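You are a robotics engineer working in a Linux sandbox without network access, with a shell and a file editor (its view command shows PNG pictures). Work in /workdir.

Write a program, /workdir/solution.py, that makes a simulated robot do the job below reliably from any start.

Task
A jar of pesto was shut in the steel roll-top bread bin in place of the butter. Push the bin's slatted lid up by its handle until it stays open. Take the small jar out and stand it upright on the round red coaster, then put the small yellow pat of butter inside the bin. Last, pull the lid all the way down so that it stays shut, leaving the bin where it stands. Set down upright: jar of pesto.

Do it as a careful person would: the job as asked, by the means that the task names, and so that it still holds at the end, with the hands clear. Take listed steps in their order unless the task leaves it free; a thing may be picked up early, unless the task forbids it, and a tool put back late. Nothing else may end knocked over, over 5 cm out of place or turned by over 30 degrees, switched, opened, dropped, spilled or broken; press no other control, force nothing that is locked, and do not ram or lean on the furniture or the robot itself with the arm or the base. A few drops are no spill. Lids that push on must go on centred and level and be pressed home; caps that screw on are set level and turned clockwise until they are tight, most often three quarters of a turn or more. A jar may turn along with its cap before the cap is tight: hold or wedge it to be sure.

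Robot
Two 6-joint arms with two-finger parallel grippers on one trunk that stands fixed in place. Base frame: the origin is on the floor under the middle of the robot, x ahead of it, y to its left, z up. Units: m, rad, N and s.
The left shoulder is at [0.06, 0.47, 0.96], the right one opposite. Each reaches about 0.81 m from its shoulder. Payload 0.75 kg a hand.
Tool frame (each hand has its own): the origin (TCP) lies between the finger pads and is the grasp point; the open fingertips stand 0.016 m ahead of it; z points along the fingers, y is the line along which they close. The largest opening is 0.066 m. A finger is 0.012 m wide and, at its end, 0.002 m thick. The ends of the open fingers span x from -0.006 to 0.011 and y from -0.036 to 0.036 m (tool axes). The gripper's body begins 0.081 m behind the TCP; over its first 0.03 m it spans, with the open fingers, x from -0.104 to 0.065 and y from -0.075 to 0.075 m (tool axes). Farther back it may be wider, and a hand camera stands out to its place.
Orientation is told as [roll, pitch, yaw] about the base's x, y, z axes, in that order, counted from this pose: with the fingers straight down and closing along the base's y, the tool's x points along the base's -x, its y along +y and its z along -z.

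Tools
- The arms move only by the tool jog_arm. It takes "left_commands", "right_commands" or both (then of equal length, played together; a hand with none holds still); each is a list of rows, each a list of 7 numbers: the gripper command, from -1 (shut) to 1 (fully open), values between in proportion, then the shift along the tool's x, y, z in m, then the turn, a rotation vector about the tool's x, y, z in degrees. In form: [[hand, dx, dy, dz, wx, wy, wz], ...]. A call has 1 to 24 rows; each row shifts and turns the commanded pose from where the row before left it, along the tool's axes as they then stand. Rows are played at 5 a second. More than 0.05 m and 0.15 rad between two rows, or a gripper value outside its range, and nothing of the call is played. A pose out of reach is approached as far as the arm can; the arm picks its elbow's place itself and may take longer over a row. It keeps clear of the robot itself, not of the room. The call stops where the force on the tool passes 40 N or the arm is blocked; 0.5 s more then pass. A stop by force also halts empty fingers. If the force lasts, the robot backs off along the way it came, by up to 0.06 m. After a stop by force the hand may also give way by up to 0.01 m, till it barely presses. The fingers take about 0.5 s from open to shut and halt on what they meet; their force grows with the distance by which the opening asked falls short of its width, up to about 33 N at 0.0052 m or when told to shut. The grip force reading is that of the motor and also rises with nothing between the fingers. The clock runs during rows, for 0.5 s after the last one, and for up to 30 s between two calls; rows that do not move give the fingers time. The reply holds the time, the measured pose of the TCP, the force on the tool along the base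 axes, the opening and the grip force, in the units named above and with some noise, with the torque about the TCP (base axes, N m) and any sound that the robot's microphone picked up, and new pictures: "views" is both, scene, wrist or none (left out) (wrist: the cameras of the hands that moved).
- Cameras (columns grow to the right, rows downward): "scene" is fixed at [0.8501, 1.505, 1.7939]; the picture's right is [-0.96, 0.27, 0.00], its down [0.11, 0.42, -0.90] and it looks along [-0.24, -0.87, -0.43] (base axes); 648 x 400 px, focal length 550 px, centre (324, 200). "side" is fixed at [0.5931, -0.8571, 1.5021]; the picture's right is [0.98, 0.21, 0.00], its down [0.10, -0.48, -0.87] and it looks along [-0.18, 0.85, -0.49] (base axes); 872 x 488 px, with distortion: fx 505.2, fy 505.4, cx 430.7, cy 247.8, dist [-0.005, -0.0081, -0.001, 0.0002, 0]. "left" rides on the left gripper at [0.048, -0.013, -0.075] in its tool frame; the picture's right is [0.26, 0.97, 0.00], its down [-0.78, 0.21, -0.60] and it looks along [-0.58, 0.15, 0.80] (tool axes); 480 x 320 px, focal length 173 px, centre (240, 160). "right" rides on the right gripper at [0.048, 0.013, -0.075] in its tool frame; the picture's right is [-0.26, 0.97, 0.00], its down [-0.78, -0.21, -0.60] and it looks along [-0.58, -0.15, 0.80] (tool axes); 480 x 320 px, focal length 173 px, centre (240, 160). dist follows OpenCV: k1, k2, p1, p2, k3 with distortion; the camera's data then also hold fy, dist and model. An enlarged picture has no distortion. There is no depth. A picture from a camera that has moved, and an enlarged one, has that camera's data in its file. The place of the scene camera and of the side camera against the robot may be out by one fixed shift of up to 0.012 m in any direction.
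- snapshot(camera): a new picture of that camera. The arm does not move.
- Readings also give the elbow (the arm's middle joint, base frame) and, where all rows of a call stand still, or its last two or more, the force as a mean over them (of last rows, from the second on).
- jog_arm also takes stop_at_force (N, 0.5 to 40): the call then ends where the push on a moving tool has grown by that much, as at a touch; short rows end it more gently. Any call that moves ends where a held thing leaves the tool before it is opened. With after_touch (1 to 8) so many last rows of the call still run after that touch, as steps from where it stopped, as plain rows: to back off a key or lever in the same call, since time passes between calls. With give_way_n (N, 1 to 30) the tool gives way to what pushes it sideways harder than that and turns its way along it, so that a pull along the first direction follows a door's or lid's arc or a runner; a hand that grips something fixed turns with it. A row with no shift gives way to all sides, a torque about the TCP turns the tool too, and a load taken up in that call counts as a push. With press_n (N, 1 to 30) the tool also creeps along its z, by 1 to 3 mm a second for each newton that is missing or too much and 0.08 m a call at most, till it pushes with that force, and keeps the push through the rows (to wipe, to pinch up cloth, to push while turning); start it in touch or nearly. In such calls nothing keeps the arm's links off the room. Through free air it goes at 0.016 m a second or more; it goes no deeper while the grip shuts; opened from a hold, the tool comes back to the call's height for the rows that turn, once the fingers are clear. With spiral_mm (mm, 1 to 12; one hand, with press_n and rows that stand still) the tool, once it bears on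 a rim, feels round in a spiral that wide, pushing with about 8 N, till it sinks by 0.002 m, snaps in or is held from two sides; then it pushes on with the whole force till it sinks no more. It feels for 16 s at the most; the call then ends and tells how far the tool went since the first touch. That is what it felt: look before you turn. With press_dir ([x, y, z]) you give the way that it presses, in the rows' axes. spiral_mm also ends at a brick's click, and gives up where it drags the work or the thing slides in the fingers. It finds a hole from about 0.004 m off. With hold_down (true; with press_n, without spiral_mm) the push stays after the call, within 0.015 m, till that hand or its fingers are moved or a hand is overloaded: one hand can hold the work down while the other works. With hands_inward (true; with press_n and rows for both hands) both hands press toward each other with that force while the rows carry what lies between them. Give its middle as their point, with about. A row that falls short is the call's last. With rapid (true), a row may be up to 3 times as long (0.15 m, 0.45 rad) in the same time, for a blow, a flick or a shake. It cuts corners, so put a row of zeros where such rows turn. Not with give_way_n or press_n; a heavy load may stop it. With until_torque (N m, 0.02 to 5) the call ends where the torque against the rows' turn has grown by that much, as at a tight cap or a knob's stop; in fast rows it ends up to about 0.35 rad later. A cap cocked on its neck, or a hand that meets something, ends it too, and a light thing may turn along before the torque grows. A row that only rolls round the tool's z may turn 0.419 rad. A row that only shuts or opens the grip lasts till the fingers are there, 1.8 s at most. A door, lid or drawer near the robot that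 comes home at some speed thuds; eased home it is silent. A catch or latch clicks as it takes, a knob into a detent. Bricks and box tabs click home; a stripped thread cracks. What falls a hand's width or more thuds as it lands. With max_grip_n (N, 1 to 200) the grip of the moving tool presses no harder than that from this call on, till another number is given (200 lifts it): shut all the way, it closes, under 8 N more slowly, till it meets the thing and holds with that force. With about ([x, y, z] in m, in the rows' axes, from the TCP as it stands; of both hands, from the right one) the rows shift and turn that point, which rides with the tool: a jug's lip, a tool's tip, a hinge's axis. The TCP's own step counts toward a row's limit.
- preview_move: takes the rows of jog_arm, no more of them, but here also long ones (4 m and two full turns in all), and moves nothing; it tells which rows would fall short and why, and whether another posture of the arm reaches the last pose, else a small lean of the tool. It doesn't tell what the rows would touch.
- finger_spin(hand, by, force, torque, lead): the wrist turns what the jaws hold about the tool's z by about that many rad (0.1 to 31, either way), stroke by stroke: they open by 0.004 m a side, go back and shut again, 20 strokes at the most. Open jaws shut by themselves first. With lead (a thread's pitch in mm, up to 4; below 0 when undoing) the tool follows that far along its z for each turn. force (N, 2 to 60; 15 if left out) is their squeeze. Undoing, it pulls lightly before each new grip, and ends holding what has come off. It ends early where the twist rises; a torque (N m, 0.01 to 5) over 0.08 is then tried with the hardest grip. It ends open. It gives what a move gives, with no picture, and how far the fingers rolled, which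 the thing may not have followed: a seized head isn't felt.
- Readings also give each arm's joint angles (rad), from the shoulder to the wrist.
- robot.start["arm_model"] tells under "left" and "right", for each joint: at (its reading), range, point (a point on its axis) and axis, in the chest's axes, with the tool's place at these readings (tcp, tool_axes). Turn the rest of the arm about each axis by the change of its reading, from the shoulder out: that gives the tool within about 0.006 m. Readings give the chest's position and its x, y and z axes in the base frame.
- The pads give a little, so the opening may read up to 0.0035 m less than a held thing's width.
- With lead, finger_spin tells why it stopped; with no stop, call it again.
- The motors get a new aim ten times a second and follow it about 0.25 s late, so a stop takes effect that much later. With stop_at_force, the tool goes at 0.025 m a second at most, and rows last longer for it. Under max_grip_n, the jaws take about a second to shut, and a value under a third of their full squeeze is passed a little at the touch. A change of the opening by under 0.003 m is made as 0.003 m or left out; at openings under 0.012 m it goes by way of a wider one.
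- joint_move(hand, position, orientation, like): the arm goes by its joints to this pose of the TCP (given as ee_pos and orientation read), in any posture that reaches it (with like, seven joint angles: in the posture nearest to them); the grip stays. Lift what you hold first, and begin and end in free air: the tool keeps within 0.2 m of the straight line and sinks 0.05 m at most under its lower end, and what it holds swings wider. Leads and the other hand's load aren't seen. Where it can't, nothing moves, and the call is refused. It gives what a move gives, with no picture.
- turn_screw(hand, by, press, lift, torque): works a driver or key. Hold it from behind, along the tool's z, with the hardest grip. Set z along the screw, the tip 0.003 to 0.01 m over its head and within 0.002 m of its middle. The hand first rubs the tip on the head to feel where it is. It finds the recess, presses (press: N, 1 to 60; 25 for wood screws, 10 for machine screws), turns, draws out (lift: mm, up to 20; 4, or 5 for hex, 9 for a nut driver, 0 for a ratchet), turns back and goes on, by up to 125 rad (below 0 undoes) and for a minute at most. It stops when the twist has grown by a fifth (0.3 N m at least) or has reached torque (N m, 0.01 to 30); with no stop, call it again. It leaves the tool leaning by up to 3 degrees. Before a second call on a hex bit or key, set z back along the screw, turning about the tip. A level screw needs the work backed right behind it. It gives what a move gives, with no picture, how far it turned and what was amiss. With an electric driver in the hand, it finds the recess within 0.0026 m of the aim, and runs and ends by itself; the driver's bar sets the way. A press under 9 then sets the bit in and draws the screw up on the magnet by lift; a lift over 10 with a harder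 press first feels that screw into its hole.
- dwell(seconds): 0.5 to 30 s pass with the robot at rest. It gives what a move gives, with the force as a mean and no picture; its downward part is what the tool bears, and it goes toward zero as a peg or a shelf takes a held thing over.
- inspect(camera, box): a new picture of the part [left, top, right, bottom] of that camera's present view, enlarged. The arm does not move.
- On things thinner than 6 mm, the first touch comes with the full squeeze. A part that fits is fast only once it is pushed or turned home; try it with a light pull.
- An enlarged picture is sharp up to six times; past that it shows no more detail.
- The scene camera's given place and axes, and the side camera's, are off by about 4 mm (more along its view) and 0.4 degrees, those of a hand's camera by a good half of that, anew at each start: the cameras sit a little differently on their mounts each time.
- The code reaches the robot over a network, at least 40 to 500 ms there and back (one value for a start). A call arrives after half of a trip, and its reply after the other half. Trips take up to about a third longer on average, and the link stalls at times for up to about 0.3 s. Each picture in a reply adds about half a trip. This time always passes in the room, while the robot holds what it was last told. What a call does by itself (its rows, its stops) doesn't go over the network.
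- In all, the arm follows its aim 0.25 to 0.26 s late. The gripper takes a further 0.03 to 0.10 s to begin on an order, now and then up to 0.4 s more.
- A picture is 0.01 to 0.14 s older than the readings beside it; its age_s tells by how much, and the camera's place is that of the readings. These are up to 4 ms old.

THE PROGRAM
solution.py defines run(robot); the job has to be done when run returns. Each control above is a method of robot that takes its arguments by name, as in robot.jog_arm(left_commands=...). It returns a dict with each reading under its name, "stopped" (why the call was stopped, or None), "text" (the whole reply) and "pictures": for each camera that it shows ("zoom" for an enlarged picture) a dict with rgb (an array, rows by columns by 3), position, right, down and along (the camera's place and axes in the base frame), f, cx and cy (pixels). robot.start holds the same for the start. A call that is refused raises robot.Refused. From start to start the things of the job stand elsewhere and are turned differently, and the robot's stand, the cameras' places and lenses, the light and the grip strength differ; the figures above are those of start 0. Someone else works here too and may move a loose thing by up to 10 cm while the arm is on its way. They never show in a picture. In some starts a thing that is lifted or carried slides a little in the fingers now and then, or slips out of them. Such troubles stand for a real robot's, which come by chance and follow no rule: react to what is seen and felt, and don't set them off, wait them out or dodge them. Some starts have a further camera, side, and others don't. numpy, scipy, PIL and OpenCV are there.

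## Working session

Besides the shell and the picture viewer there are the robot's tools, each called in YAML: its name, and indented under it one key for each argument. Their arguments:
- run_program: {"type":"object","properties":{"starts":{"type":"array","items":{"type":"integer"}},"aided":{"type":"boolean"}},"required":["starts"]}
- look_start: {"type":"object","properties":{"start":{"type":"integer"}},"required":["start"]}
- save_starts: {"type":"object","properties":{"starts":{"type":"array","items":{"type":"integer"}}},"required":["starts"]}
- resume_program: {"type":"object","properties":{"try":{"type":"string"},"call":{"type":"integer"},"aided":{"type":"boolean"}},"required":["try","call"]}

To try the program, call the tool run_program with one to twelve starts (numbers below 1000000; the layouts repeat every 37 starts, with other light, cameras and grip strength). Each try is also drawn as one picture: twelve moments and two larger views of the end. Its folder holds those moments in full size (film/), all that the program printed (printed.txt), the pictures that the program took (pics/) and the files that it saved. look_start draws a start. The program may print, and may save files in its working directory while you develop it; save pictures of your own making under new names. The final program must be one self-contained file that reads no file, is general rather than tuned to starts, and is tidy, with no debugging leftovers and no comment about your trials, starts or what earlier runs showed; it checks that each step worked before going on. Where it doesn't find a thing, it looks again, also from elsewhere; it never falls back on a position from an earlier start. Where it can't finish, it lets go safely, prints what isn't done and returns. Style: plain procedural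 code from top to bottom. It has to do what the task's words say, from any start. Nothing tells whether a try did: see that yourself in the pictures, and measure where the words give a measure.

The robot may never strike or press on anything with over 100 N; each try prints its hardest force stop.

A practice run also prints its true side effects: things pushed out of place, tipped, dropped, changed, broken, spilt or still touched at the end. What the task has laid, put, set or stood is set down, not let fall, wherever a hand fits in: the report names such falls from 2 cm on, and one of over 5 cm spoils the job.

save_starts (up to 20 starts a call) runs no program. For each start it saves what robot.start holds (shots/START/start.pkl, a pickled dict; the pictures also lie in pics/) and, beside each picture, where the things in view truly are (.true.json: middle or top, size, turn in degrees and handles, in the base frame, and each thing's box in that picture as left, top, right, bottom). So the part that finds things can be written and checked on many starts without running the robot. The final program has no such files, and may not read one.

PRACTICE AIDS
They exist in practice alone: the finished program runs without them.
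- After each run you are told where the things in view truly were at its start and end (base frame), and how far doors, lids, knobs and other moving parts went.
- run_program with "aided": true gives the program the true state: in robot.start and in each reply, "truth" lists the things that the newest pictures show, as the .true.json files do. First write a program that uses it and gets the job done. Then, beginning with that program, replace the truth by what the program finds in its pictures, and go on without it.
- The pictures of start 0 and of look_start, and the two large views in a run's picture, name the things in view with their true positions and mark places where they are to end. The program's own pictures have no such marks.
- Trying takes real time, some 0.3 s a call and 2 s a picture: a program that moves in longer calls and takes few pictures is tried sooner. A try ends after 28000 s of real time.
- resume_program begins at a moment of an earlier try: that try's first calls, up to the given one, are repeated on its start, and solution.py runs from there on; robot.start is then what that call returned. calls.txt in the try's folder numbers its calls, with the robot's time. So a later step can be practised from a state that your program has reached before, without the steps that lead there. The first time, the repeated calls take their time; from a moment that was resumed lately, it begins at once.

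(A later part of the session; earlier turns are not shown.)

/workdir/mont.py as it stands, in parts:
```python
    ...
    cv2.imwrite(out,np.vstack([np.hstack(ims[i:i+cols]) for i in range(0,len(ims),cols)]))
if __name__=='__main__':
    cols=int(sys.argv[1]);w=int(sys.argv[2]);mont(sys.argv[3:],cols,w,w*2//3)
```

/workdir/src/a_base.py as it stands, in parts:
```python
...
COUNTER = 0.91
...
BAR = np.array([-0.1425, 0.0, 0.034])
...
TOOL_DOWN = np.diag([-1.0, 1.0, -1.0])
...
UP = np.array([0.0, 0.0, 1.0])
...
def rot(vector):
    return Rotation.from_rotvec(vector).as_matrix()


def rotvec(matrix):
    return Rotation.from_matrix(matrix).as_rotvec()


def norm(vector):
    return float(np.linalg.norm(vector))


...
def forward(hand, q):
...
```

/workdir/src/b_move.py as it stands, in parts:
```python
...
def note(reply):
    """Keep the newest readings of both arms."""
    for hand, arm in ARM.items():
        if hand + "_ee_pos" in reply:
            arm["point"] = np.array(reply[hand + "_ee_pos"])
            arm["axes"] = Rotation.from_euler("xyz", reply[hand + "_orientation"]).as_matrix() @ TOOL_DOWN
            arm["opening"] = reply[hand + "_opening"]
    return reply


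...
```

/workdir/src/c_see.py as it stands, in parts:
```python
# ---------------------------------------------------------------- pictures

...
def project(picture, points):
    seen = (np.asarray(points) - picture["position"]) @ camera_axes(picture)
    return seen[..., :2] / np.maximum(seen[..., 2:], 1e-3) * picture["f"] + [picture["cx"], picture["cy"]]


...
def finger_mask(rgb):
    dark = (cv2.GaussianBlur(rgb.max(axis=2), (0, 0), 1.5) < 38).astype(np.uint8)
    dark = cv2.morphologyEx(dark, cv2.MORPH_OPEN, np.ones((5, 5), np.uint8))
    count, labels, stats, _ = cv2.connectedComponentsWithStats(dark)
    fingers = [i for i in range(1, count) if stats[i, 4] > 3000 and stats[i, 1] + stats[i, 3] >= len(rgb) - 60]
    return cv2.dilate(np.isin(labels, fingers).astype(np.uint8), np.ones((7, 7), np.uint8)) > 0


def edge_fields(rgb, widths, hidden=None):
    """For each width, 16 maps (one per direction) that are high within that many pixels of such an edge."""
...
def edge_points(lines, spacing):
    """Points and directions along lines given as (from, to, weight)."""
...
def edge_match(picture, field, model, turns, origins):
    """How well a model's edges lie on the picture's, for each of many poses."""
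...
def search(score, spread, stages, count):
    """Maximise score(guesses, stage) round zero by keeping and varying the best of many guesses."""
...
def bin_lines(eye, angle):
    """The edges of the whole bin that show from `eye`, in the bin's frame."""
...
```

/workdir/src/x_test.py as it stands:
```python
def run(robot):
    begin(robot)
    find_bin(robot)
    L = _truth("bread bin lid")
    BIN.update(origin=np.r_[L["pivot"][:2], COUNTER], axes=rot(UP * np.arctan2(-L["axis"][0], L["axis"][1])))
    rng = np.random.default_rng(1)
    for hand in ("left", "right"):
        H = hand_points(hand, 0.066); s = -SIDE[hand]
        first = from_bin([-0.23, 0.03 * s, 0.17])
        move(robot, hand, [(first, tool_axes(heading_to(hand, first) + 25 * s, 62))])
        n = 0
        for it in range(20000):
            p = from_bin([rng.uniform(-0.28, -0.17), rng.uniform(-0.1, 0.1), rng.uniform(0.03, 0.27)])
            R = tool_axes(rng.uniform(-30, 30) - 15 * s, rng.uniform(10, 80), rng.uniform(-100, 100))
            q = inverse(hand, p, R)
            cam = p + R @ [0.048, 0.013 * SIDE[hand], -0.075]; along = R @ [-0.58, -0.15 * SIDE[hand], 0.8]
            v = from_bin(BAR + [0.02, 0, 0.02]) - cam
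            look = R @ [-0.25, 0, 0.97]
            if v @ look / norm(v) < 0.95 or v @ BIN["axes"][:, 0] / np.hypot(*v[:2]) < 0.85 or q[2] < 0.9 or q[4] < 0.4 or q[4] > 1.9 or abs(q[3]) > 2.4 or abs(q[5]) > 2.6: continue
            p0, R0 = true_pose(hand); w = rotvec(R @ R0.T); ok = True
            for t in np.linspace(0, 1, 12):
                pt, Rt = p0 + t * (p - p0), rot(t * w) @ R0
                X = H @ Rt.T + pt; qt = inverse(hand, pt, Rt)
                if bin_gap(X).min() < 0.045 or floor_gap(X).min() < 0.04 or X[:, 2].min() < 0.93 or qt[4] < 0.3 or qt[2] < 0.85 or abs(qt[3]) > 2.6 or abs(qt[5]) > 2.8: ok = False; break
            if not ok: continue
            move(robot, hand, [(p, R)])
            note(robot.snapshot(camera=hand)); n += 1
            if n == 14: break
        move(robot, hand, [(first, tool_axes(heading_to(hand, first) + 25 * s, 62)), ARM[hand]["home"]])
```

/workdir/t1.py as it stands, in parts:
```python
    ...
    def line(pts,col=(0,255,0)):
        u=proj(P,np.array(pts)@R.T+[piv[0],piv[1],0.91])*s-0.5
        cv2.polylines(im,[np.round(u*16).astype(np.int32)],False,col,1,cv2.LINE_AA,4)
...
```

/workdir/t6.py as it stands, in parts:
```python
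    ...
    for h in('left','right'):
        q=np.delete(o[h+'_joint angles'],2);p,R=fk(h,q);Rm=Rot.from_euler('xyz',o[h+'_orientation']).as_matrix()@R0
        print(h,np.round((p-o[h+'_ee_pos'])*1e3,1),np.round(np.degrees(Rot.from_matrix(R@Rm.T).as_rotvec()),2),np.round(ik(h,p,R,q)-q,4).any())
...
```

View /workdir/v/a.png

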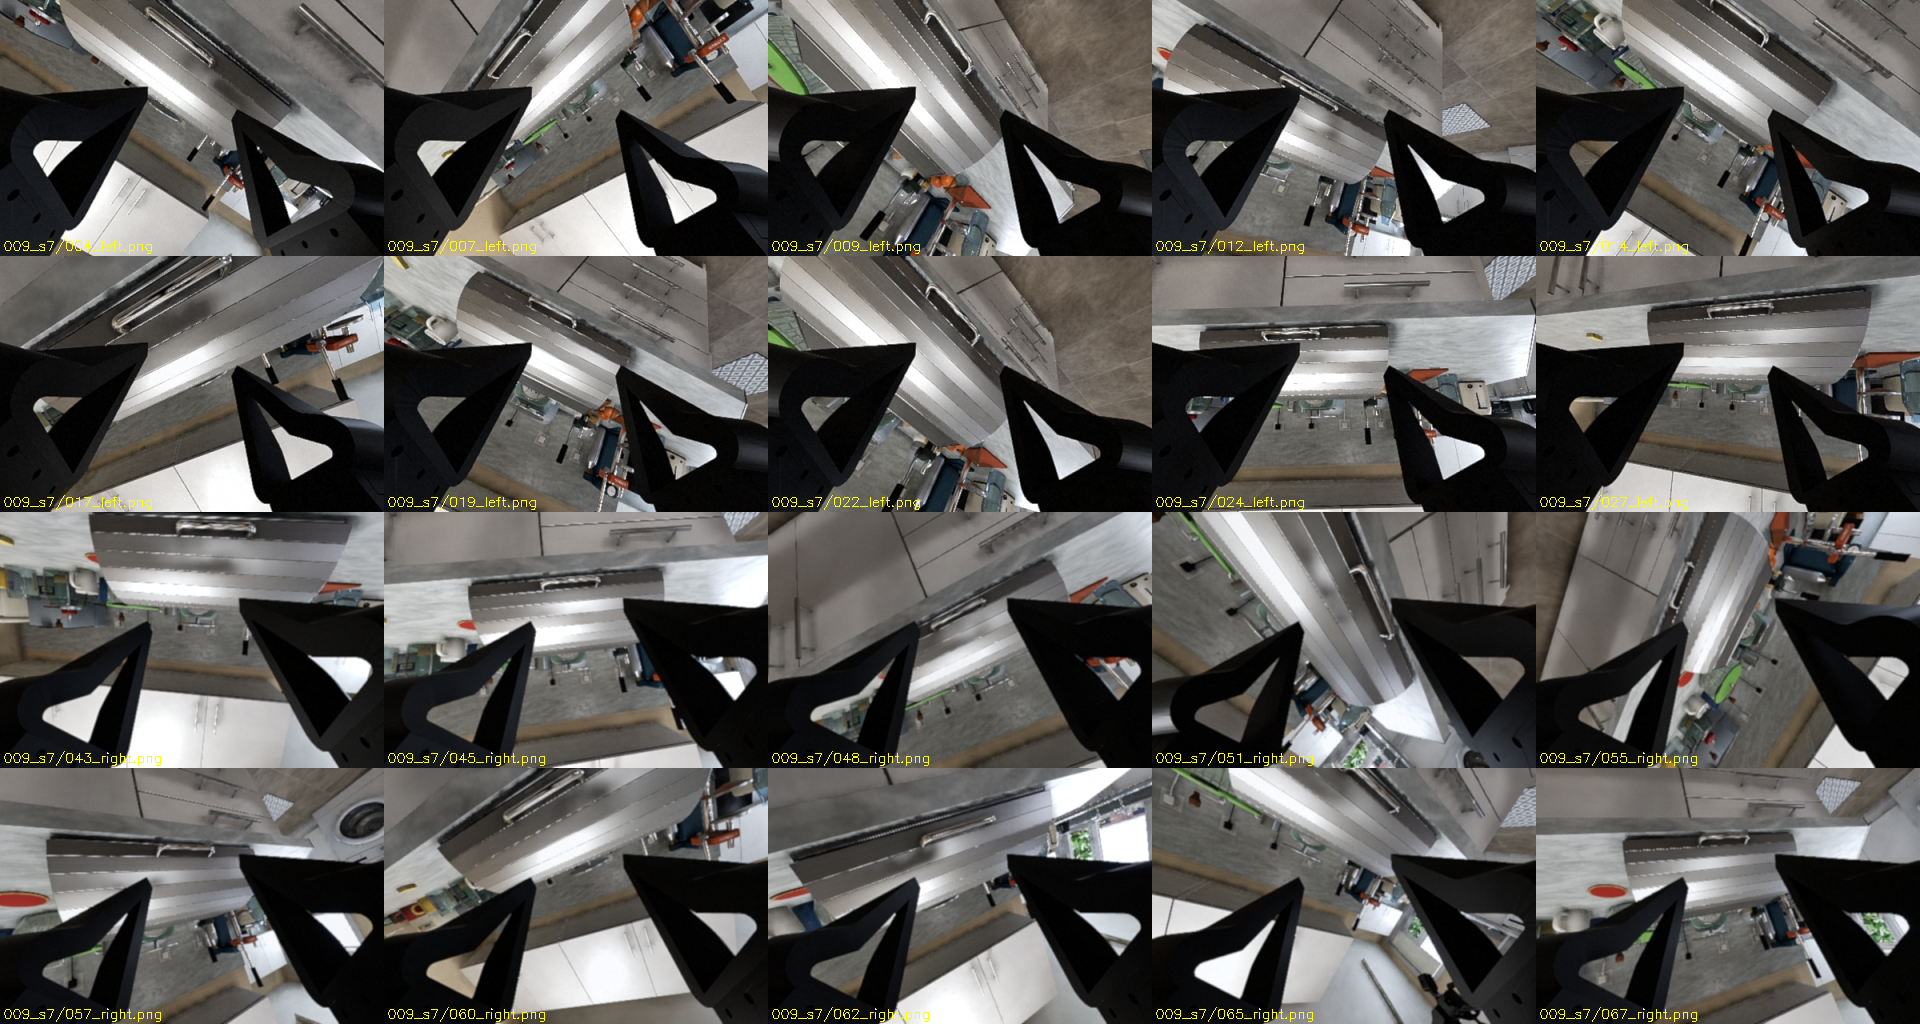

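```bash
cd /workdir; cat > lib.py <<'E'
import glob,pickle,sys
src=''.join(open(f).read() for f in sorted(glob.glob('/workdir/src/[a-d]_*.py')))
exec(src)
def trace(*a): pass
def trace_fit(*a): pass
def trace_picture(*a): pass
E
cat > c1.py <<'E'
from lib import *
out=[]
for s in (0,7,20):
    L=pickle.load(open(f'runs/009_start{s}/log.pkl','rb'))
    T=L[0][2]['truth'][0]
    O=np.r_[T['pivot'][:2],COUNTER]; A=rot(UP*np.arctan2(-T['axis'][0],T['axis'][1]))
    for i,(m,k,r,st) in enumerate(L):
        if m!='snapshot': continue
        hand=k['camera']; prev=L[i-1][2]
        pic=r['pictures'][hand]
        q=np.delete(prev[hand+'_joint angles'],2)
        point=np.array(prev[hand+'_ee_pos']); axes=Rotation.from_euler('xyz',prev[hand+'_orientation']).as_matrix()@TOOL_DOWN
        lines=bin_lines((pic['position']-O)@A,0.0); model=edge_points(lines,0.015)
        fields=edge_fields(pic['rgb'],[4,3,3,2.5,2,2,1.5,1.5,1.2,1.2,1.2,1.2],finger_mask(pic['rgb']))
        def poses(g):
            back=rot(-g[:,3:]); return back@A, point+(back@(O-point-g[:,:3])[:,:,None])[:,:,0]
        best,fit=search(lambda g,f:edge_match(pic,f,model,*poses(g)),np.repeat([0.02,0.1],3),fields,40000)
        print(s,i,hand,round(fit,2),np.round(best[:3]*1000),np.round(np.degrees(best[3:]),1),np.round(q,1),flush=True)
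        out.append(dict(s=s,i=i,hand=hand,pic=pic,q=q,point=point,axes=axes,best=best,fit=fit,O=O,A=A,lead=st[0][hand]['lead']))
pickle.dump(out,open('c1.pkl','wb'))
E
time python3 c1.py
```

```text
0 3 left 0.36 [ 9. 13.  2.] [-1.6  1.2  3.9] [ 1.1 -0.   2.3 -1.8  0.8  2.5]
0 5 left 0.31 [ 4. -2.  1.] [-0.4  3.4  4.9] [ 1.3 -0.1  1.9 -1.2  1.2  0.7]
0 7 left 0.39 [ 2.  4. -3.] [-1.7  1.6  1.1] [ 0.7  0.1  1.4 -0.1  1.2  1.2]
0 9 left 0.36 [ 3. 10. -4.] [-1.4  2.3  1.9] [ 1.1  0.1  1.7 -0.6  1.2  1.5]
0 11 left 0.4 [ 6.  6. -2.] [-1.2  2.9  2.2] [ 0.9 -0.2  1.8 -0.5  0.8  1.2]
0 13 left 0.3 [ 8. 18. -1.] [-0.9  3.4  2.2] [ 1.1  0.4  1.6 -1.4  1.1  1.1]
0 15 left 0.38 [ 6.  8. -5.] [-1.8  2.6  0.2] [ 0.9 -0.2  1.7 -0.3  1.1  1. ]
0 17 left 0.37 [ 5.  8. -2.] [-2.1  2.5  0.3] [ 0.8  0.1  1.4 -0.1  1.2  1.2]
0 19 left 0.26 [ 3. -3.  1.] [-1.3  3.6  4.9] [ 1.1 -0.1  1.9 -0.7  1.2  1. ]
0 21 left 0.39 [ 9. 16.  0.] [-1.4  3.6  1. ] [ 1.1 -0.   1.8 -0.8  0.9  1. ]
0 23 left 0.3 [-1.  8. -8.] [-1.1  0.3  1.2] [ 1.1  0.5  1.  -0.6  1.4  1. ]
0 25 left 0.42 [10. 17.  1.] [-1.1  4.   1.6] [ 1.2  0.1  1.7 -1.   1.   0.9]
0 27 left 0.29 [-3.  4.  2.] [-0.5  3.8  2.6] [ 1.2  0.2  1.6 -0.9  1.3  2.4]
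0 29 left 0.48 [ 1.  1. -6.] [-0.3  2.1  1.7] [ 1.   0.2  1.1 -0.2  1.3  2. ]
7 3 left 0.36 [ 7. 14.  1.] [-3.5  5.4  1.4] [ 1.3  0.   2.2 -1.6  0.9  2.4]
7 5 left 0.33 [ 1. -2. -2.] [-3.1  3.4  3.9] [ 1.4  0.1  1.8 -1.2  1.4  0.7]
7 7 left 0.39 [-4. -5. -1.] [-2.4  1.3  3.9] [ 0.9  0.1  1.4 -0.2  1.2  1.4]
7 9 left 0.37 [ -0. -13.   4.] [-2.1  4.3  6.1] [ 1.3  0.2  1.6 -0.6  1.3  1.6]
7 11 left 0.43 [-0. -2.  1.] [-3.3  3.8  3.3] [ 1.1 -0.1  1.7 -0.7  0.9  1.4]
7 13 left 0.3 [  1.   6. -11.] [-3.9 -1.   2.6] [ 1.3  0.5  1.4 -1.3  1.3  1.1]
7 15 left 0.4 [1. 1. 2.] [-3.1  3.8  2.8] [ 1.1 -0.2  1.7 -0.4  1.2  1.2]
7 17 left 0.38 [-1. -1.  1.] [-3.1  2.4  3.3] [ 1.   0.2  1.3 -0.2  1.2  1.4]
7 19 left 0.3 [-0.  8. -6.] [-3.7  2.1  2.2] [ 1.3 -0.   1.8 -0.7  1.3  1.1]
7 21 left 0.42 [4. 4. 3.] [-3.   5.3  3. ] [ 1.3  0.1  1.6 -0.9  1.1  1.1]
7 23 left 0.45 [ 2. -7.  2.] [-3.1  4.6  5.3] [ 1.4  0.2  1.6 -1.   1.2  1. ]
7 25 left 0.29 [-10.  -7.   5.] [-2.9  4.2  1.8] [ 1.3  0.3  1.5 -0.9  1.4  2.4]
7 27 left 0.48 [ 2. -2.  3.] [-2.8  3.6  2.7] [ 1.2  0.2  1.  -0.3  1.3  2.2]
7 29 left 0.42 [-1.  7. -7.] [-3.8  2.1  2.5] [ 1.3  0.3  1.5 -1.1  1.2  1.6]
7 33 right 0.4 [-1. -5.  4.] [-2.1 -2.1  3.2] [ 1.4  0.6  1.  -1.1  1.5  1.3]
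7 35 right 0.36 [ 2. -3.  4.] [-1.6 -1.7  3.4] [ 1.3  0.5  1.  -0.6  1.4  1.2]
7 37 right 0.33 [ 5. 10. -3.] [-2.8 -3.4  2.8] [ 1.3  0.5  1.1 -0.6  1.2  1.6]
7 39 right 0.41 [ 1. -0.  5.] [-2.6 -1.1  3.2] [ 1.3  0.7  0.9 -0.8  1.4  0.1]
7 42 right 0.41 [1. 2. 2.] [-2.1 -2.9  2.4] [ 1.4  0.2  1.3 -0.7  1.1  2.2]
7 44 right 0.37 [ 1.  4. -1.] [-2.4 -3.1  3.1] [ 1.1  0.1  1.6 -0.3  0.8  0.8]
7 46 right 0.38 [-5. 11. -0.] [-3.2 -3.4  0.5] [ 1.4  0.8  1.  -1.3  1.4  1.9]
7 48 right 0.35 [-6. 22. 11.] [-3.3  0.3 -0. ] [ 1.3  0.3  1.9 -1.5  0.7  2.1]
7 50 right 0.35 [ 0. 11. 12.] [-2.8 -0.9  1.6] [ 1.5  0.3  1.5 -1.2  1.2  1. ]
7 52 right 0.38 [3. 2. 4.] [-2.  -1.9  3. ] [ 1.2  0.2  1.3 -0.4  1.2  1. ]
7 54 right 0.43 [2. 3. 0.] [-2.5 -2.8  2.4] [ 1.2  0.3  1.2 -0.6  1.2  0.6]
7 56 right 0.43 [-3. 13. 13.] [-2.8  0.1  1.9] [ 1.4  0.3  1.5 -0.9  1.2  0.9]
7 58 right 0.37 [-4.  2. -6.] [-2.6 -5.2  2.6] [ 1.3  0.   1.5 -0.7  1.   2.2]
7 61 right 0.37 [0. 3. 4.] [-3.  -2.1  2.8] [ 1.4  0.7  0.9 -1.1  1.5  0.1]
20 3 left 0.36 [11. 10. -4.] [-0.3  0.8  0.4] [ 1.3  0.   2.2 -1.6  0.9  2.4]
20 5 left 0.32 [11. -7.  3.] [0.6 2.8 2.7] [ 1.4  0.1  1.8 -1.2  1.4  0.7]
20 7 left 0.39 [ 4.  2. -8.] [-0.5 -0.2  0. ] [ 0.9  0.1  1.4 -0.2  1.2  1.4]
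20 9 left 0.38 [ 6.  2. -2.] [-0.4  2.4  0.8] [ 1.3  0.2  1.6 -0.6  1.3  1.6]
20 11 left 0.45 [12.  4. -1.] [-0.6  2.5  0. ] [ 1.1 -0.1  1.7 -0.7  0.9  1.4]
20 13 left 0.31 [-18.   2. -24.] [-0.8 -1.5  3. ] [ 1.3  0.5  1.4 -1.3  1.3  1.1]
20 15 left 0.39 [ 6.  3. -6.] [-0.4  0.6 -0.4] [ 1.1 -0.2  1.7 -0.4  1.2  1.2]
20 17 left 0.39 [ 6. -1. -4.] [-0.6  1.6  0.6] [ 0.9  0.2  1.3 -0.2  1.2  1.4]
20 19 left 0.32 [13.  2.  3.] [-0.1  4.   0.6] [ 1.3 -0.   1.8 -0.8  1.3  1.1]
20 21 left 0.43 [10.  3.  0.] [-0.2  2.3  0.5] [ 1.3  0.1  1.7 -0.9  1.1  1.1]
20 23 left 0.44 [11.  2. -1.] [0.1 2.  1.1] [ 1.4  0.2  1.6 -1.   1.2  1. ]
20 25 left 0.3 [ 7. -6. -1.] [0.3 2.9 2.3] [ 1.3  0.3  1.5 -0.9  1.4  2.4]
20 27 left 0.5 [ 5. -0. -6.] [-0.2  0.9  0.2] [ 1.2  0.2  1.  -0.3  1.3  2.1]
20 29 left 0.45 [ 8. 13. -4.] [-0.4  1.6 -0.9] [ 1.3  0.3  1.5 -1.1  1.2  1.6]
20 33 right 0.43 [ 6. -7.  2.] [ 1.6 -2.5 -1.6] [ 1.4  0.6  1.  -1.1  1.5  1.3]
20 35 right 0.37 [10.  4.  2.] [-1.2 -0.4 -3.7] [ 1.3  0.5  1.  -0.6  1.4  1.2]
20 37 right 0.37 [ 11. -19.   2.] [ 0.6 -0.1  0.3] [ 1.3  0.5  1.1 -0.6  1.2  1.6]
20 39 right 0.43 [10. -5.  2.] [ 0.3 -1.2 -1.8] [ 1.3  0.7  0.9 -0.8  1.4  0.1]
20 42 right 0.43 [13.  2.  1.] [ 0.1  0.8 -3.4] [ 1.4  0.2  1.3 -0.7  1.1  2.2]
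20 44 right 0.37 [10.  4.  4.] [-1.7  2.3 -3. ] [ 1.1  0.1  1.6 -0.3  0.8  0.8]
20 46 right 0.37 [10.  5. 12.] [ 2.   0.2 -3.4] [ 1.4  0.8  1.  -1.3  1.4  1.9]
20 48 right 0.4 [ 9. 10. 14.] [ 0.9  2.7 -2.9] [ 1.3  0.3  1.9 -1.6  0.7  2.2]
20 50 right 0.34 [14. -4.  8.] [ 1.3 -0.5 -0.9] [ 1.5  0.3  1.5 -1.2  1.2  1. ]
20 52 right 0.39 [12. -1.  2.] [-1.1  1.  -2.7] [ 1.2  0.2  1.3 -0.4  1.2  1. ]
20 54 right 0.45 [11. -2. -0.] [-0.5  0.  -2.3] [ 1.2  0.3  1.2 -0.6  1.2  0.6]
20 56 right 0.4 [13. -2.  2.] [ 0.9 -1.9 -2.1] [ 1.4  0.3  1.5 -0.9  1.2  0.9]
20 58 right 0.37 [11. -3. -4.] [-0.4 -0.7 -2.3] [ 1.3  0.   1.5 -0.7  1.   2.2]
20 61 right 0.36 [10.  2.  7.] [ 0.8 -1.  -2.5] [ 1.4  0.7  0.9 -1.1  1.5  0.1]
real	0m34.275s
user	0m34.108s
sys	0m0.424s
```

```bash
cd /workdir; cat > c2.py <<'E'
from lib import *
D=pickle.load(open('c1.pkl','rb'))
ims=[]
for k in (19,41,27,10):
    d=D[k]; pic=d['pic']; g=d['best']
    back=rot(-g[3:]); A=back@d['A']; O=d['point']+back@(d['O']-d['point']-g[:3])
    lines=bin_lines((pic['position']-d['O'])@d['A'],0.0)
    Z=4
    im=cv2.resize(pic['rgb'],None,fx=Z,fy=Z,interpolation=cv2.INTER_CUBIC)
    for p,q,w in lines:
        W=np.linspace(p,q,int(norm(np.subtract(p,q))/0.01)+2)@A.T+O
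        for u in project(pic,W): cv2.circle(im,tuple(np.round(u*Z-.5).astype(int)),1,(0,255,0),-1)
    c=project(pic,(BAR+[0.03,0,0.03])@A.T+O)*Z
    x0=int(np.clip(c[0]-480,0,480*Z-960));y0=int(np.clip(c[1]-300,0,320*Z-600))
    ims.append(im[y0:y0+600,x0:x0+960])
cv2.imwrite('v/a.png',np.vstack([np.hstack(ims[:2]),np.hstack(ims[2:])])[:,:,::-1])
E
python3 c2.py
```

```text
(no output)
```

View /workdir/v/a.png

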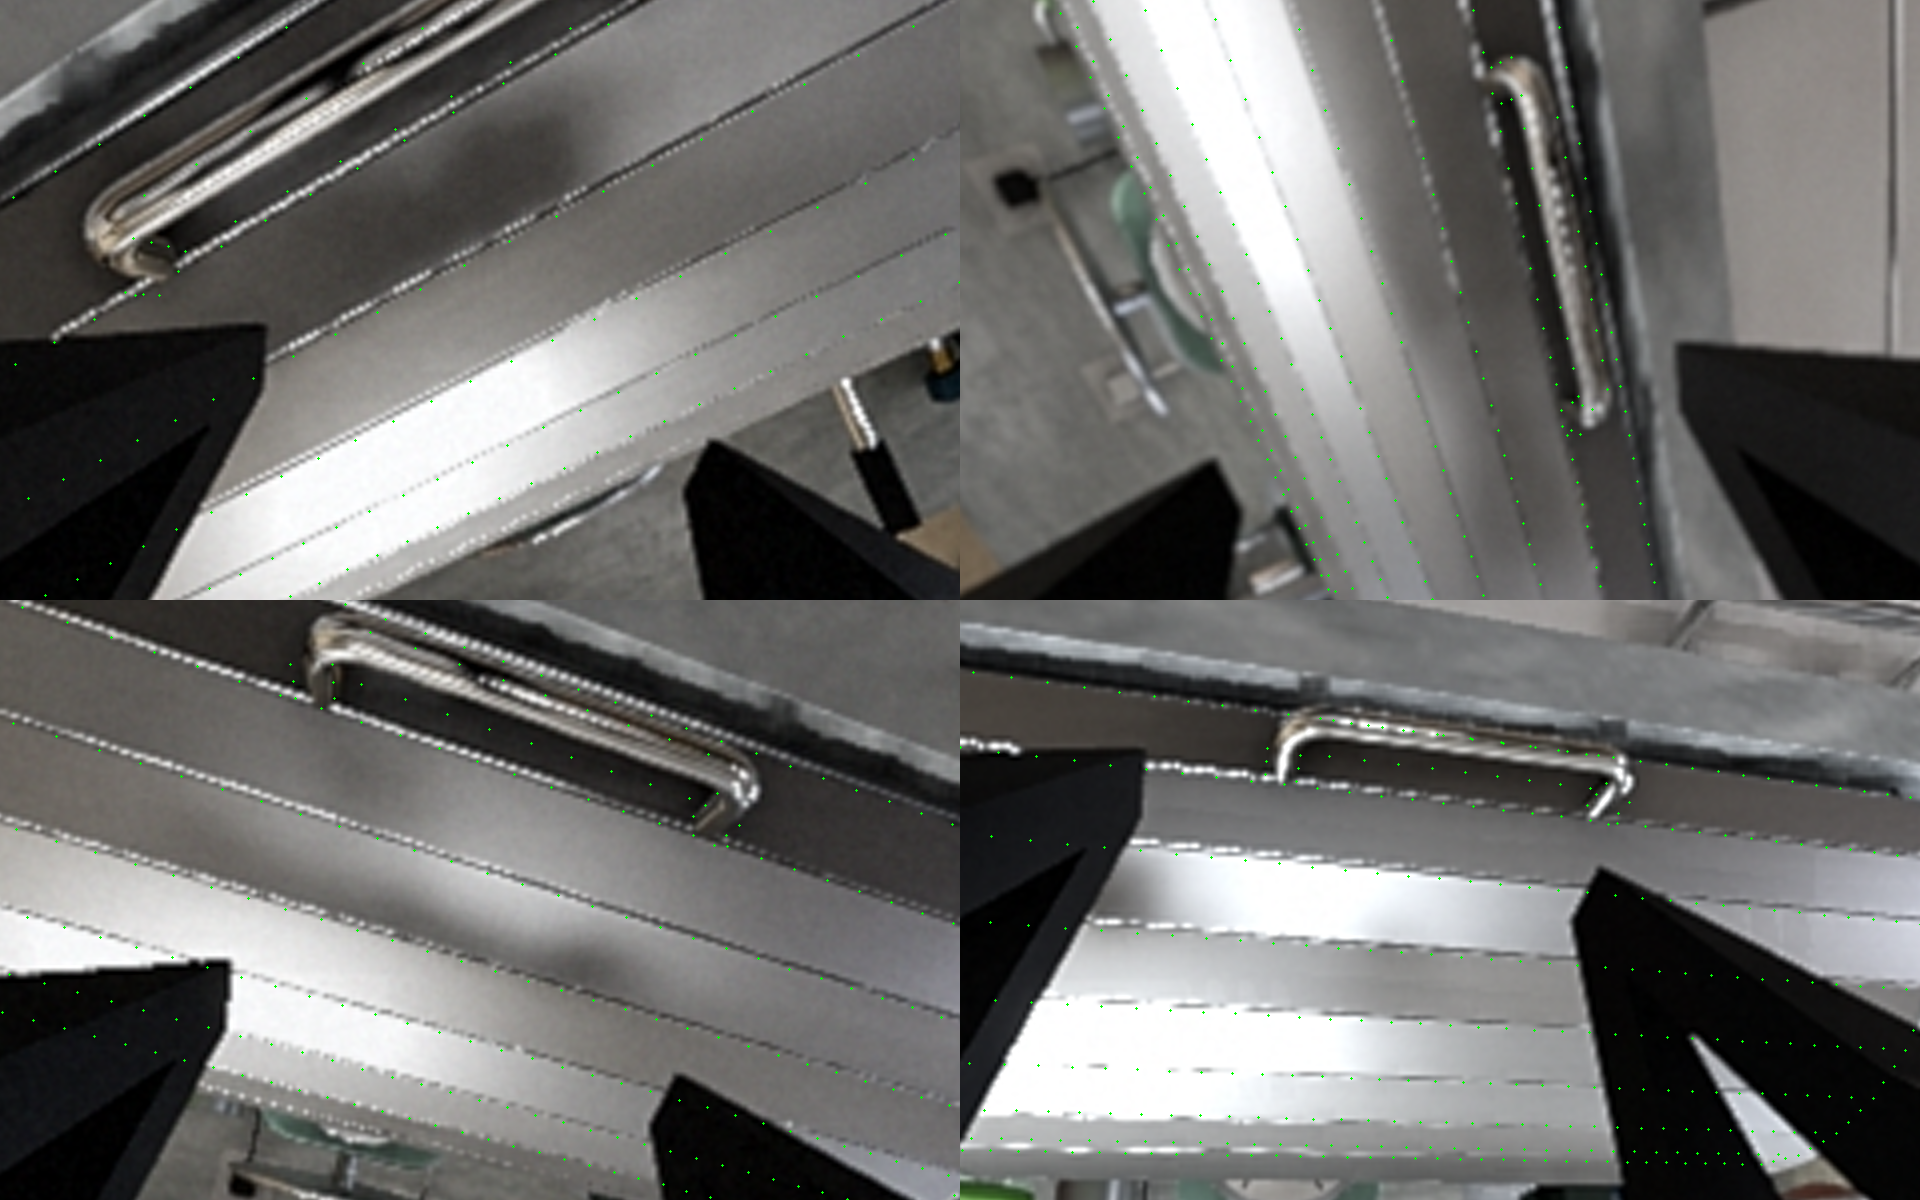

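```bash
cd /workdir; cat > c3.py <<'E'
from lib import *
from scipy.optimize import least_squares
from scipy.ndimage import map_coordinates
D=pickle.load(open('c1.pkl','rb'))
def shape_lines(S,eye):
    rim=np.c_[S[:9],np.zeros(9),S[9:18]]; half=np.array([0,S[18],0])
    t=rim[1:]-rim[:-1]; n=np.c_[-t[:,2],0*t[:,0],t[:,0]]; n/=np.linalg.norm(n,axis=1)[:,None]
    sight=(eye-rim[:8])*[1,0,1]; facing=(sight*n).sum(1)/np.linalg.norm(sight,axis=1)
    return rim,half,facing>0.25
def pts(S,d):
    rim,half,_=shape_lines(S,d['eye']); shows=d['shows']; P=[];W=[]
    for i in range(8):
        if shows[i] and shows[max(i-1,0)]:
            for y in np.linspace(-.95,.95,25): P.append(rim[i]+y*half);W.append([0,1,0])
        if shows[i]:
            for s in(-1,1):
                for f in (.3,.7): P.append(rim[i]*f+rim[i+1]*(1-f)+s*half);W.append(rim[i+1]-rim[i])
    W=np.array(W,float);return np.array(P),W/np.linalg.norm(W,axis=1)[:,None]
def prj(d,g,P):
    back=rot(-g[3:]); A=back@d['A']; O=d['point']+back@(d['O']-d['point']-g[:3])
    return project(d['pic'],P@A.T+O)
def measure(d,g,S,reach):
    P,W=pts(S,d); u=prj(d,g,P); t=prj(d,g,P+W*1e-3)-u; t/=np.linalg.norm(t,axis=1)[:,None]; n=t[:,::-1]*[1,-1]
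    grey=np.sqrt(d['pic']['rgb'].astype(np.float32)+8)
    k=np.arange(-reach-2,reach+2.01,0.5); a=np.arange(-3,3.1,1)
    X=u[:,None,None]+n[:,None,None]*k[None,:,None,None]+t[:,None,None]*a[None,None,:,None]-0.5
    v=np.stack([map_coordinates(grey[...,c],[X[...,1],X[...,0]],order=1,cval=np.nan).mean(2) for c in range(3)],-1)
    hid=map_coordinates(d['mask'].astype(float),[X[...,1],X[...,0]],order=0,cval=1).max((1,2))>0
    gr=np.linalg.norm(v[:,2:]-v[:,:-2],axis=2); kk=k[1:-1]
    from scipy.ndimage import gaussian_filter1d
    e=gaussian_filter1d(np.nan_to_num(gr)**2,2.2,axis=1)
    j=np.argmax(e*np.exp(-.5*(kk/reach)**2),axis=1); j=np.clip(j,1,len(kk)-2); r=np.arange(len(j))
    den=e[r,j-1]-2*e[r,j]+e[r,j+1]
    off=kk[j]+0.25*np.clip((e[r,j-1]-e[r,j+1])/np.minimum(den,-1e-9),-2,2)
    ok=~hid&(e[r,j]>0.03)&(np.abs(off)<reach)
    d['m']=(ok,n[ok],((u+n*off[:,None])*n).sum(1)[ok])
arc=np.linspace(0,np.pi/2,9)
S0=np.r_[-0.005-0.117*np.cos(arc),0.011+0.12*np.sin(arc),0.185]
for d in D:
    d['eye']=(d['pic']['position']-d['O'])@d['A']; d['shows']=shape_lines(S0,d['eye'])[2]; d['mask']=finger_mask(d['pic']['rgb'])
def res(d,g,S):
    ok,n,c=d['m']; return (prj(d,g,pts(S,d)[0][ok])*n).sum(1)-c
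def jac(hand,q):
    p,R=forward(hand,q);J=[]
    for i in range(6):
        p2,R2=forward(hand,q+np.eye(6)[i]*1e-5);J.append(np.r_[p2-p,rotvec(R2@R.T)]/1e-5)
    return np.array(J).T
if __name__=='__main__':
    groups=sorted({(d['s'],d['hand']) for d in D})
    for d in D: d['J']=jac(d['hand'],d['q']); d['g']=d['best'].copy(); d['k']=groups.index((d['s'],d['hand']))
    S=S0.copy(); N=len(D); nG=len(groups)
    # unknowns: S(19) , per group 12, per picture 6
    x=np.zeros(19+12*nG+6*N)
    def Gm(d):
        C=np.zeros((6,6));R=d['axes'];C[:3,:3]=R;C[3:,3:]=R
        return np.c_[d['J'],C]
    sig_pic=np.repeat([0.0015,0.012],3)
    prior=np.r_[np.full(19,0.01),np.tile(np.r_[np.full(6,0.03),np.full(3,0.002),np.full(3,0.004)],nG),np.tile(sig_pic,N)]
    for i,d in enumerate(D): x[19+12*nG+6*i:][:6]=d['best']
    for it in range(14):
        H=np.diag(1/prior**2); b=-x/prior**2; tot=[]
        S=S0+x[:19]
        for i,d in enumerate(D):
            idx=np.r_[np.arange(19),19+12*d['k']+np.arange(12),19+12*nG+6*i+np.arange(6)]
            g=Gm(d)@x[idx[19:31]]+x[idx[31:]]; d['g']=g; d['own']=x[idx[31:]]
            measure(d,g,S,4 if it<8 else 2.5)
            r=res(d,g,S); Jg=np.array([(res(d,g+e*1e-5,S)-r)/1e-5 for e in np.eye(6)]).T
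            Js=np.array([(res(d,g,S+e*1e-5)-r)/1e-5 for e in np.eye(19)]).T
            J=np.c_[Js,Jg@Gm(d),Jg]; w=1/(1+(r/(1.5 if it<6 else .6))**2)/1.0**2
            H[np.ix_(idx,idx)]+=J.T@(J*w[:,None]); b[idx]-=J.T@(w*r); tot.append(r); d['H']=Jg.T@(Jg*w[:,None]); d['r']=r
        x+=np.linalg.solve(H,b); print(it,np.median(np.abs(np.concatenate(tot))),flush=True)
    S=S0+x[:19]; print(np.round(S*1000,1))
    for k,gname in enumerate(groups): v=x[19+12*k:][:12]; print(gname,np.round(np.degrees(v[:6]),1),np.round(v[6:9]*1000,1),np.round(np.degrees(v[9:]),2))
    for d in D: print(d['s'],d['i'],d['hand'][0],len(d['r']),round(np.median(np.abs(d['r'])),2),np.round(d['g'][:3]*1000),np.round(np.degrees(d['g'][3:]),1),np.round(d['own'][:3]*1000,1),np.round(np.degrees(d['own'][3:]),1))
    pickle.dump((D,S),open('c3.pkl','wb'))
E
time python3 c3.py
```

```text
0 0.5592001024633504
1 0.4252198040485098
2 0.4146636277436926
3 0.41445285081863403
4 0.4155229181051254
5 0.41847198456526513
6 0.41824354231356153
7 0.40506187081337686
8 0.39201341196894646
9 0.38528629019856453
10 0.38079972192645783
11 0.3767082914710045
12 0.3728100508451391
13 0.3703838884830475
[-123.  -119.5 -113.7 -103.3  -88.7  -69.2  -52.1  -29.7   -5.5   13.4
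   36.9   60.3   81.1   99.8  114.2  126.5  134.7  136.9  186.2]
(0, 'left') [-1.2 -0.1 -0.7  2.8  1.3 -0.1] [-2.7  1.1 -1.3] [0.13 0.15 0.  ]
(7, 'left') [-0.7 -0.4 -0.1  2.3 -0.1  2.8] [ 1.6  0.5 -2.7] [ 0.09 -0.01 -0.05]
(7, 'right') [ 0.9 -0.  -0.2 -2.4  0.2 -2.8] [ 0.5 -0.6  1. ] [ 0.06 -0.08 -0.05]
(20, 'left') [-1.   0.8 -1.2  1.2  0.5 -0.6] [ 1.   0.9 -1.2] [ 0.18 -0.07  0.01]
(20, 'right') [-0.   0.  -0.5 -1.7  1.5  1.8] [-1.8 -0.1  3.1] [0.05 0.03 0.03]
0 3 l 103 0.42 [10. 14.  5.] [-1.6  0.9  3.9] [0.4 0.4 0.1] [-0.1  0.   0.2]
0 5 l 129 0.25 [3. 8. 1.] [-1.   2.7  3.1] [ 0.2 -0.1  0.5] [-0.   0.4 -0. ]
0 7 l 140 0.38 [0. 5. 4.] [-1.9  2.2  0.9] [ 0.7  0.3 -0.2] [ 0. -0.  0.]
0 9 l 132 0.35 [2. 8. 2.] [-0.7  2.6  2.3] [ 0.1  0.2 -0.3] [ 0.2 -0.   0. ]
0 11 l 159 0.35 [3. 8. 2.] [-1.5  2.6  1.9] [-0.  -0.  -0.3] [-0.   0.2  0.1]
0 13 l 86 0.42 [ 4. 11.  2.] [-1.3  2.6  3.3] [-1.4 -0.3  0.3] [-0.1  0.9 -0.2]
0 15 l 170 0.38 [1. 5. 3.] [-1.4  2.7  1.1] [ 0.6 -0.1 -0.5] [ 0.1  0.1 -0.1]
0 17 l 150 0.3 [1. 6. 4.] [-1.8  2.   0.9] [ 0.5  0.2 -0.6] [ 0.  -0.4 -0.1]
0 19 l 108 0.28 [1. 6. 2.] [-0.8  2.9  2.5] [0.2 0.1 0.1] [0.2 0.3 0.1]
0 21 l 148 0.34 [4. 8. 3.] [-0.9  3.   2.7] [-0.3 -0.2  0.5] [0.1 0.5 0.1]
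0 23 l 108 0.5 [2. 7. 3.] [-1.2  3.1  1.7] [-0.4  0.   0.5] [-0.2  0.2  0. ]
0 25 l 161 0.32 [5. 8. 1.] [-0.7  2.5  3.1] [ 0.5  0.1 -0.6] [0.1 0.2 0.2]
0 27 l 99 0.42 [ 0. 11.  1.] [-0.9  1.9  2.9] [-0.4 -0.4  0.5] [ 0.1 -0.2  0.1]
0 29 l 218 0.4 [-1.  7.  2.] [-1.1  2.4  0.7] [-0.3 -0.1  0.8] [ 0.1 -0.1  0.2]
7 3 l 117 0.4 [ 1.  7. -2.] [-3.5  2.4  3.2] [ 0.  -0.1 -0.2] [ 0.1 -0.1  0.3]
7 5 l 133 0.34 [-2.  6. -2.] [-3.5  2.4  2.4] [-0.3  0.3  0.7] [0.1 0.3 0.1]
7 7 l 147 0.35 [-4.  0.  5.] [-3.1  1.6  3.2] [ 0.5  0.3 -0.4] [-0.1 -0.4  0.2]
7 9 l 140 0.32 [-4.  1.  1.] [-2.9  2.   3.6] [-0.  -0.1 -0.2] [ 0.  -0.   0.2]
7 11 l 161 0.31 [-3.  3.  1.] [-3.7  2.5  2.7] [0.2 0.2 0.2] [-0.1 -0.1  0.1]
7 13 l 91 0.37 [-1.  7. -2.] [-3.8  2.3  2.3] [-0.9 -0.1 -0.4] [ 0.1  0.6 -0.1]
7 15 l 176 0.33 [-5.  2.  3.] [-3.1  2.5  2.8] [0.2 0.2 0.3] [ 0.   0.1 -0.1]
7 17 l 158 0.36 [-4.  0.  4.] [-3.1  1.5  3.2] [ 0.3  0.1 -0.6] [-0.1 -0.5  0.1]
7 19 l 124 0.33 [-5.  4.  0.] [-3.   2.2  3.1] [-0.6  0.4  0.4] [0.2 0.1 0.1]
7 21 l 163 0.29 [-3.  4.  0.] [-3.3  2.9  2.9] [-0.5 -0.   0.5] [0.  0.3 0.1]
7 23 l 166 0.32 [-1.  5. -2.] [-3.2  2.4  3.2] [ 0.5 -0.3 -0.9] [ 0.1 -0.   0.4]
7 25 l 106 0.46 [-4.  2. -2.] [-3.4  1.1  3. ] [-0.5 -0.2 -0. ] [-0.  -0.3  0.1]
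7 27 l 224 0.33 [-4.  0.  5.] [-3.   2.4  2.4] [-0.2 -0.4  0.9] [-0.1 -0.2  0.2]
7 29 l 145 0.34 [-2.  5. -2.] [-3.6  2.   2.7] [ 0.   0.3 -0.3] [ 0.1 -0.   0.1]
7 33 r 160 0.42 [-3.  3.  8.] [-2.6 -2.1  2. ] [0.1 0.5 0.2] [ 0.1  0.1 -0.2]
7 35 r 151 0.39 [-2.  1.  6.] [-2.3 -2.6  3. ] [-0.3 -0.3  0.9] [-0.   0.1  0.2]
7 37 r 109 0.32 [-1.  2.  4.] [-2.5 -2.9  3.4] [ 0.3 -0.1 -0.5] [-0.3  0.1  0.2]
7 39 r 155 0.51 [-2.  2.  8.] [-2.7 -2.   2.9] [ 0.1 -0.3  0.3] [-0.1  0.1  0. ]
7 42 r 168 0.42 [-2.  2.  4.] [-2.1 -3.7  2.2] [-0.1  0.3 -0.8] [ 0.3 -0.1  0. ]
7 44 r 151 0.52 [-2.  2.  3.] [-2.4 -3.7  3.6] [-0.6  0.5  0.8] [-0.1 -0.2  0.2]
7 46 r 122 0.53 [-5.  5.  8.] [-2.7 -2.1  1.5] [ 0.   0.2 -0.4] [ 0.2  0.2 -0.5]
7 48 r 119 0.59 [-5.  7.  6.] [-2.9 -3.4  3.1] [ 0.2 -0.   0.3] [-0.2 -0.  -0.1]
7 50 r 127 0.52 [-4.  4.  8.] [-2.5 -3.2  2.6] [-0.2 -0.1 -0.1] [ 0.1 -0.3  0.1]
7 52 r 158 0.44 [-1.  0.  3.] [-2.1 -3.6  3.2] [-0.4 -0.2 -0.1] [-0.  -0.3  0.2]
7 54 r 161 0.43 [-1.  1.  4.] [-2.3 -3.5  2.7] [-0.6  0.  -0.1] [ 0.3 -0.5  0. ]
7 56 r 146 0.41 [0. 4. 7.] [-2.5 -2.7  3.2] [1.3 0.  0.1] [-0.1 -0.1 -0.1]
7 58 r 145 0.41 [-1.  2.  4.] [-2.4 -3.7  2.4] [ 0.2 -0.3 -0.6] [ 0.3 -0.3  0.1]
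7 61 r 139 0.45 [-3.  3.  8.] [-2.7 -2.2  2.5] [ 0.  -0.1 -0.5] [ 0.  -0.1  0.2]
20 3 l 122 0.39 [ 8.  3. -1.] [-0.  -0.   1.8] [1.  0.1 0.6] [ 0.  -0.3  0. ]
20 5 l 129 0.32 [ 5.  2. -0.] [0.2 0.6 1.1] [ 1.2 -0.4  1.6] [ 0.  -0.6 -0.4]
20 7 l 145 0.32 [3. 1. 0.] [-0.6  0.7  0.1] [-0.7  0.6 -0.3] [-0.1 -0.1 -0.4]
20 9 l 134 0.32 [ 4.  1. -2.] [-0.   0.9  0.9] [ 0.6  0.2 -0.6] [ 0.  -0.1 -0. ]
20 11 l 159 0.31 [ 5.  2. -1.] [-0.3  0.6  0.6] [0.1 0.3 0.1] [-0.1 -0.3 -0.3]
20 13 l 46 1.24 [  2.   7. -12.] [-1.5  2.4  3.2] [-4.5  1.8 -7.8] [-1.6  1.5  1.6]
20 15 l 178 0.24 [3. 0. 0.] [-0.2  0.9  0.3] [ 0.5 -0.1  0.1] [ 0.  -0.  -0.3]
20 17 l 153 0.34 [ 3.  1. -1.] [-0.6  0.4  0.1] [-1.   0.5 -0.8] [-0.1 -0.4 -0.4]
20 19 l 131 0.33 [ 3.  2. -0.] [0.2 1.1 0.8] [0.4 0.7 0.7] [ 0.2 -0.  -0.2]
20 21 l 165 0.4 [ 5.  2. -0.] [-0.1  0.8  0.8] [ 0.3 -0.4  1.7] [-0.1 -0.1 -0.3]
20 23 l 166 0.34 [ 7.  2. -2.] [0.1 0.5 1.1] [ 1.7 -0.5  0.8] [-0.1 -0.5 -0.2]
20 25 l 110 0.32 [ 3.  1. -3.] [-0.   0.7  1.4] [-0.  -0.1  0.8] [-0.1 -0.3  0.1]
20 27 l 227 0.37 [ 3. -1. -1.] [-0.2  0.8  0. ] [-0.9 -0.5  0.4] [-0.1  0.  -0.3]
20 29 l 146 0.39 [ 6.  3. -1.] [-0.1  0.4  1.1] [0.9 0.  2. ] [-0.1 -0.5 -0.2]
20 33 r 158 0.45 [ 7. -4.  8.] [ 1.3 -1.8 -2.1] [-0.1  0.4  0.7] [ 0.2 -0.   0.2]
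20 35 r 138 0.34 [ 8. -5.  4.] [-0.2 -1.1 -2.4] [-0.3 -0.4  0.4] [-0.2  0.1  0.2]
20 37 r 134 0.38 [ 9. -5.  3.] [-0.3 -1.  -2.2] [ 0.6  0.2 -0.2] [-0.2  0.1  0.1]
20 39 r 155 0.49 [ 6. -4.  5.] [ 0.4 -1.8 -2.2] [-0.3 -0.   0.2] [ 0.  -0.1  0.1]
20 42 r 175 0.3 [ 8. -5.  2.] [ 0.3 -0.3 -2.2] [-0.3 -0.2 -0.5] [0.  0.2 0.1]
20 44 r 136 0.43 [ 6. -3.  1.] [-1.  -0.1 -1.7] [-0.5  0.1  0.1] [-0.2  0.3  0.1]
20 46 r 110 0.44 [ 6. -4. 10.] [ 2.  -1.9 -1.7] [-0.2  0.4  0.5] [ 0.5 -0.   0.1]
20 48 r 121 0.52 [9. 1. 9.] [ 1.5 -1.2 -1.3] [1.1 0.2 0.2] [ 0.2  0.2 -0.1]
20 50 r 128 0.45 [ 7. -1.  8.] [ 1.6 -1.9 -1.7] [ 0.2  0.1 -0.6] [ 0.2 -0.3  0.1]
20 52 r 147 0.32 [ 8. -5.  1.] [-0.8 -0.6 -2.2] [-0.2 -0.5 -0.4] [-0.3  0.1  0.1]
20 54 r 163 0.38 [ 7. -4.  3.] [-0.1 -0.8 -2.3] [-0.5  0.7 -0.4] [ 0.1 -0.1  0.2]
20 56 r 138 0.32 [10. -2.  6.] [ 0.5 -2.  -2.2] [ 1.6 -0.1 -0.2] [-0.1 -0.2 -0.2]
20 58 r 137 0.31 [ 8. -6.  2.] [ 0.4 -0.5 -2. ] [ 0.1 -0.1 -0.4] [0.2 0.  0.2]
20 61 r 149 0.37 [ 6. -3.  7.] [ 1.2 -2.2 -1.8] [-0.1 -0.1 -0. ] [ 0.  -0.2  0.2]
real	0m15.989s
user	0m16.014s
sys	0m0.184s
```

```bash
cd /workdir; cat > c4.py <<'E'
from c3 import *
D,S=pickle.load(open('c3.pkl','rb'))
rim=np.c_[S[:9],S[9:18]][:8]
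f=least_squares(lambda p:np.linalg.norm(rim-p[:2],axis=1)-p[2],[0,0,.12]);print(f.x,f.fun*1000,np.degrees(np.arctan2(rim[:,1]-f.x[1],f.x[0]-rim[:,0])))
xs=np.arange(-0.17,-0.10,0.00025);zs=np.arange(-0.005,0.065,0.00025)
def tomo(ys):
    accs=[];el=[]
    for d in D:
        if np.abs(d['own'][:3]).max()>0.003: continue
        g=np.sqrt(d['pic']['rgb'].astype(np.float32).mean(2)+8); g[d['mask']]=np.nan
        X,Y,Z=np.meshgrid(xs,ys,zs[::-1],indexing='ij')
        u=prj(d,d['g'],np.stack([X,Y,Z],-1))-.5
        v=map_coordinates(g,[u[...,1],u[...,0]],order=1,cval=np.nan).mean(1).T
        gx,gz=np.gradient(v); e=np.hypot(gx,gz); 
        if np.isnan(e).mean()>.3: continue
        accs.append(e/np.nanmean(e)); el.append(np.degrees(np.arctan2(d['eye'][2]-0.03,-0.145-d['eye'][0])))
    el=np.array(el);w=1/np.exp(-.5*((el[:,None]-el)/6)**2).sum(1);print(np.sort(el).round())
    return np.nanmean(np.array(accs)*w[:,None,None],0)
ims=[]
for ys in (np.linspace(-.035,.035,9),np.r_[np.linspace(-.17,-.07,6),np.linspace(.07,.17,6)][2:-2]):
    a=tomo(ys); a=np.clip(a/np.nanpercentile(a,99.7)*255,0,255).astype(np.uint8)
    im=cv2.cvtColor(cv2.resize(a,None,fx=3,fy=3),8)
    for x in np.arange(-.17,-.1,.01): cv2.putText(im,f'{x*1000:.0f}',(int((x+.17)/.00025*3),835),0,.5,(0,255,0));cv2.line(im,(int((x+.17)/.00025*3),800),(int((x+.17)/.00025*3),840),(0,255,0))
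    for z in np.arange(0,.06,.01): cv2.putText(im,f'{z*1000:.0f}',(0,int((.065-z)/.00025*3)),0,.5,(0,255,0));cv2.line(im,(0,int((.065-z)/.00025*3)),(30,int((.065-z)/.00025*3)),(0,255,0))
    ims.append(im)
cv2.imwrite('v/a.png',np.hstack(ims))
E
python3 c4.py 2>&1 | grep -v Warn
```

```text
[0.00342131 0.01285727 0.12610035] [ 0.27652517 -0.79880878  0.21466155  0.60257215  0.58003551 -1.44424758
  0.40478587  0.16447621] [ 0.24428535 11.06802084 22.04110707 32.58505441 43.36024688 54.35319733
 63.98808411 74.77860124]
[16. 16. 18. 18. 23. 29. 29. 29. 30. 30. 31. 32. 34. 34. 36. 36. 37. 37.
 37. 38. 38. 38. 40. 41. 42. 45. 45. 48. 49. 49. 51. 51. 56. 56. 62. 62.
 62. 64. 64. 64. 64. 64. 64.]
[16. 33. 33. 36. 36. 37. 37. 37. 38. 45. 45. 48. 49. 49. 64. 64. 64.]
```

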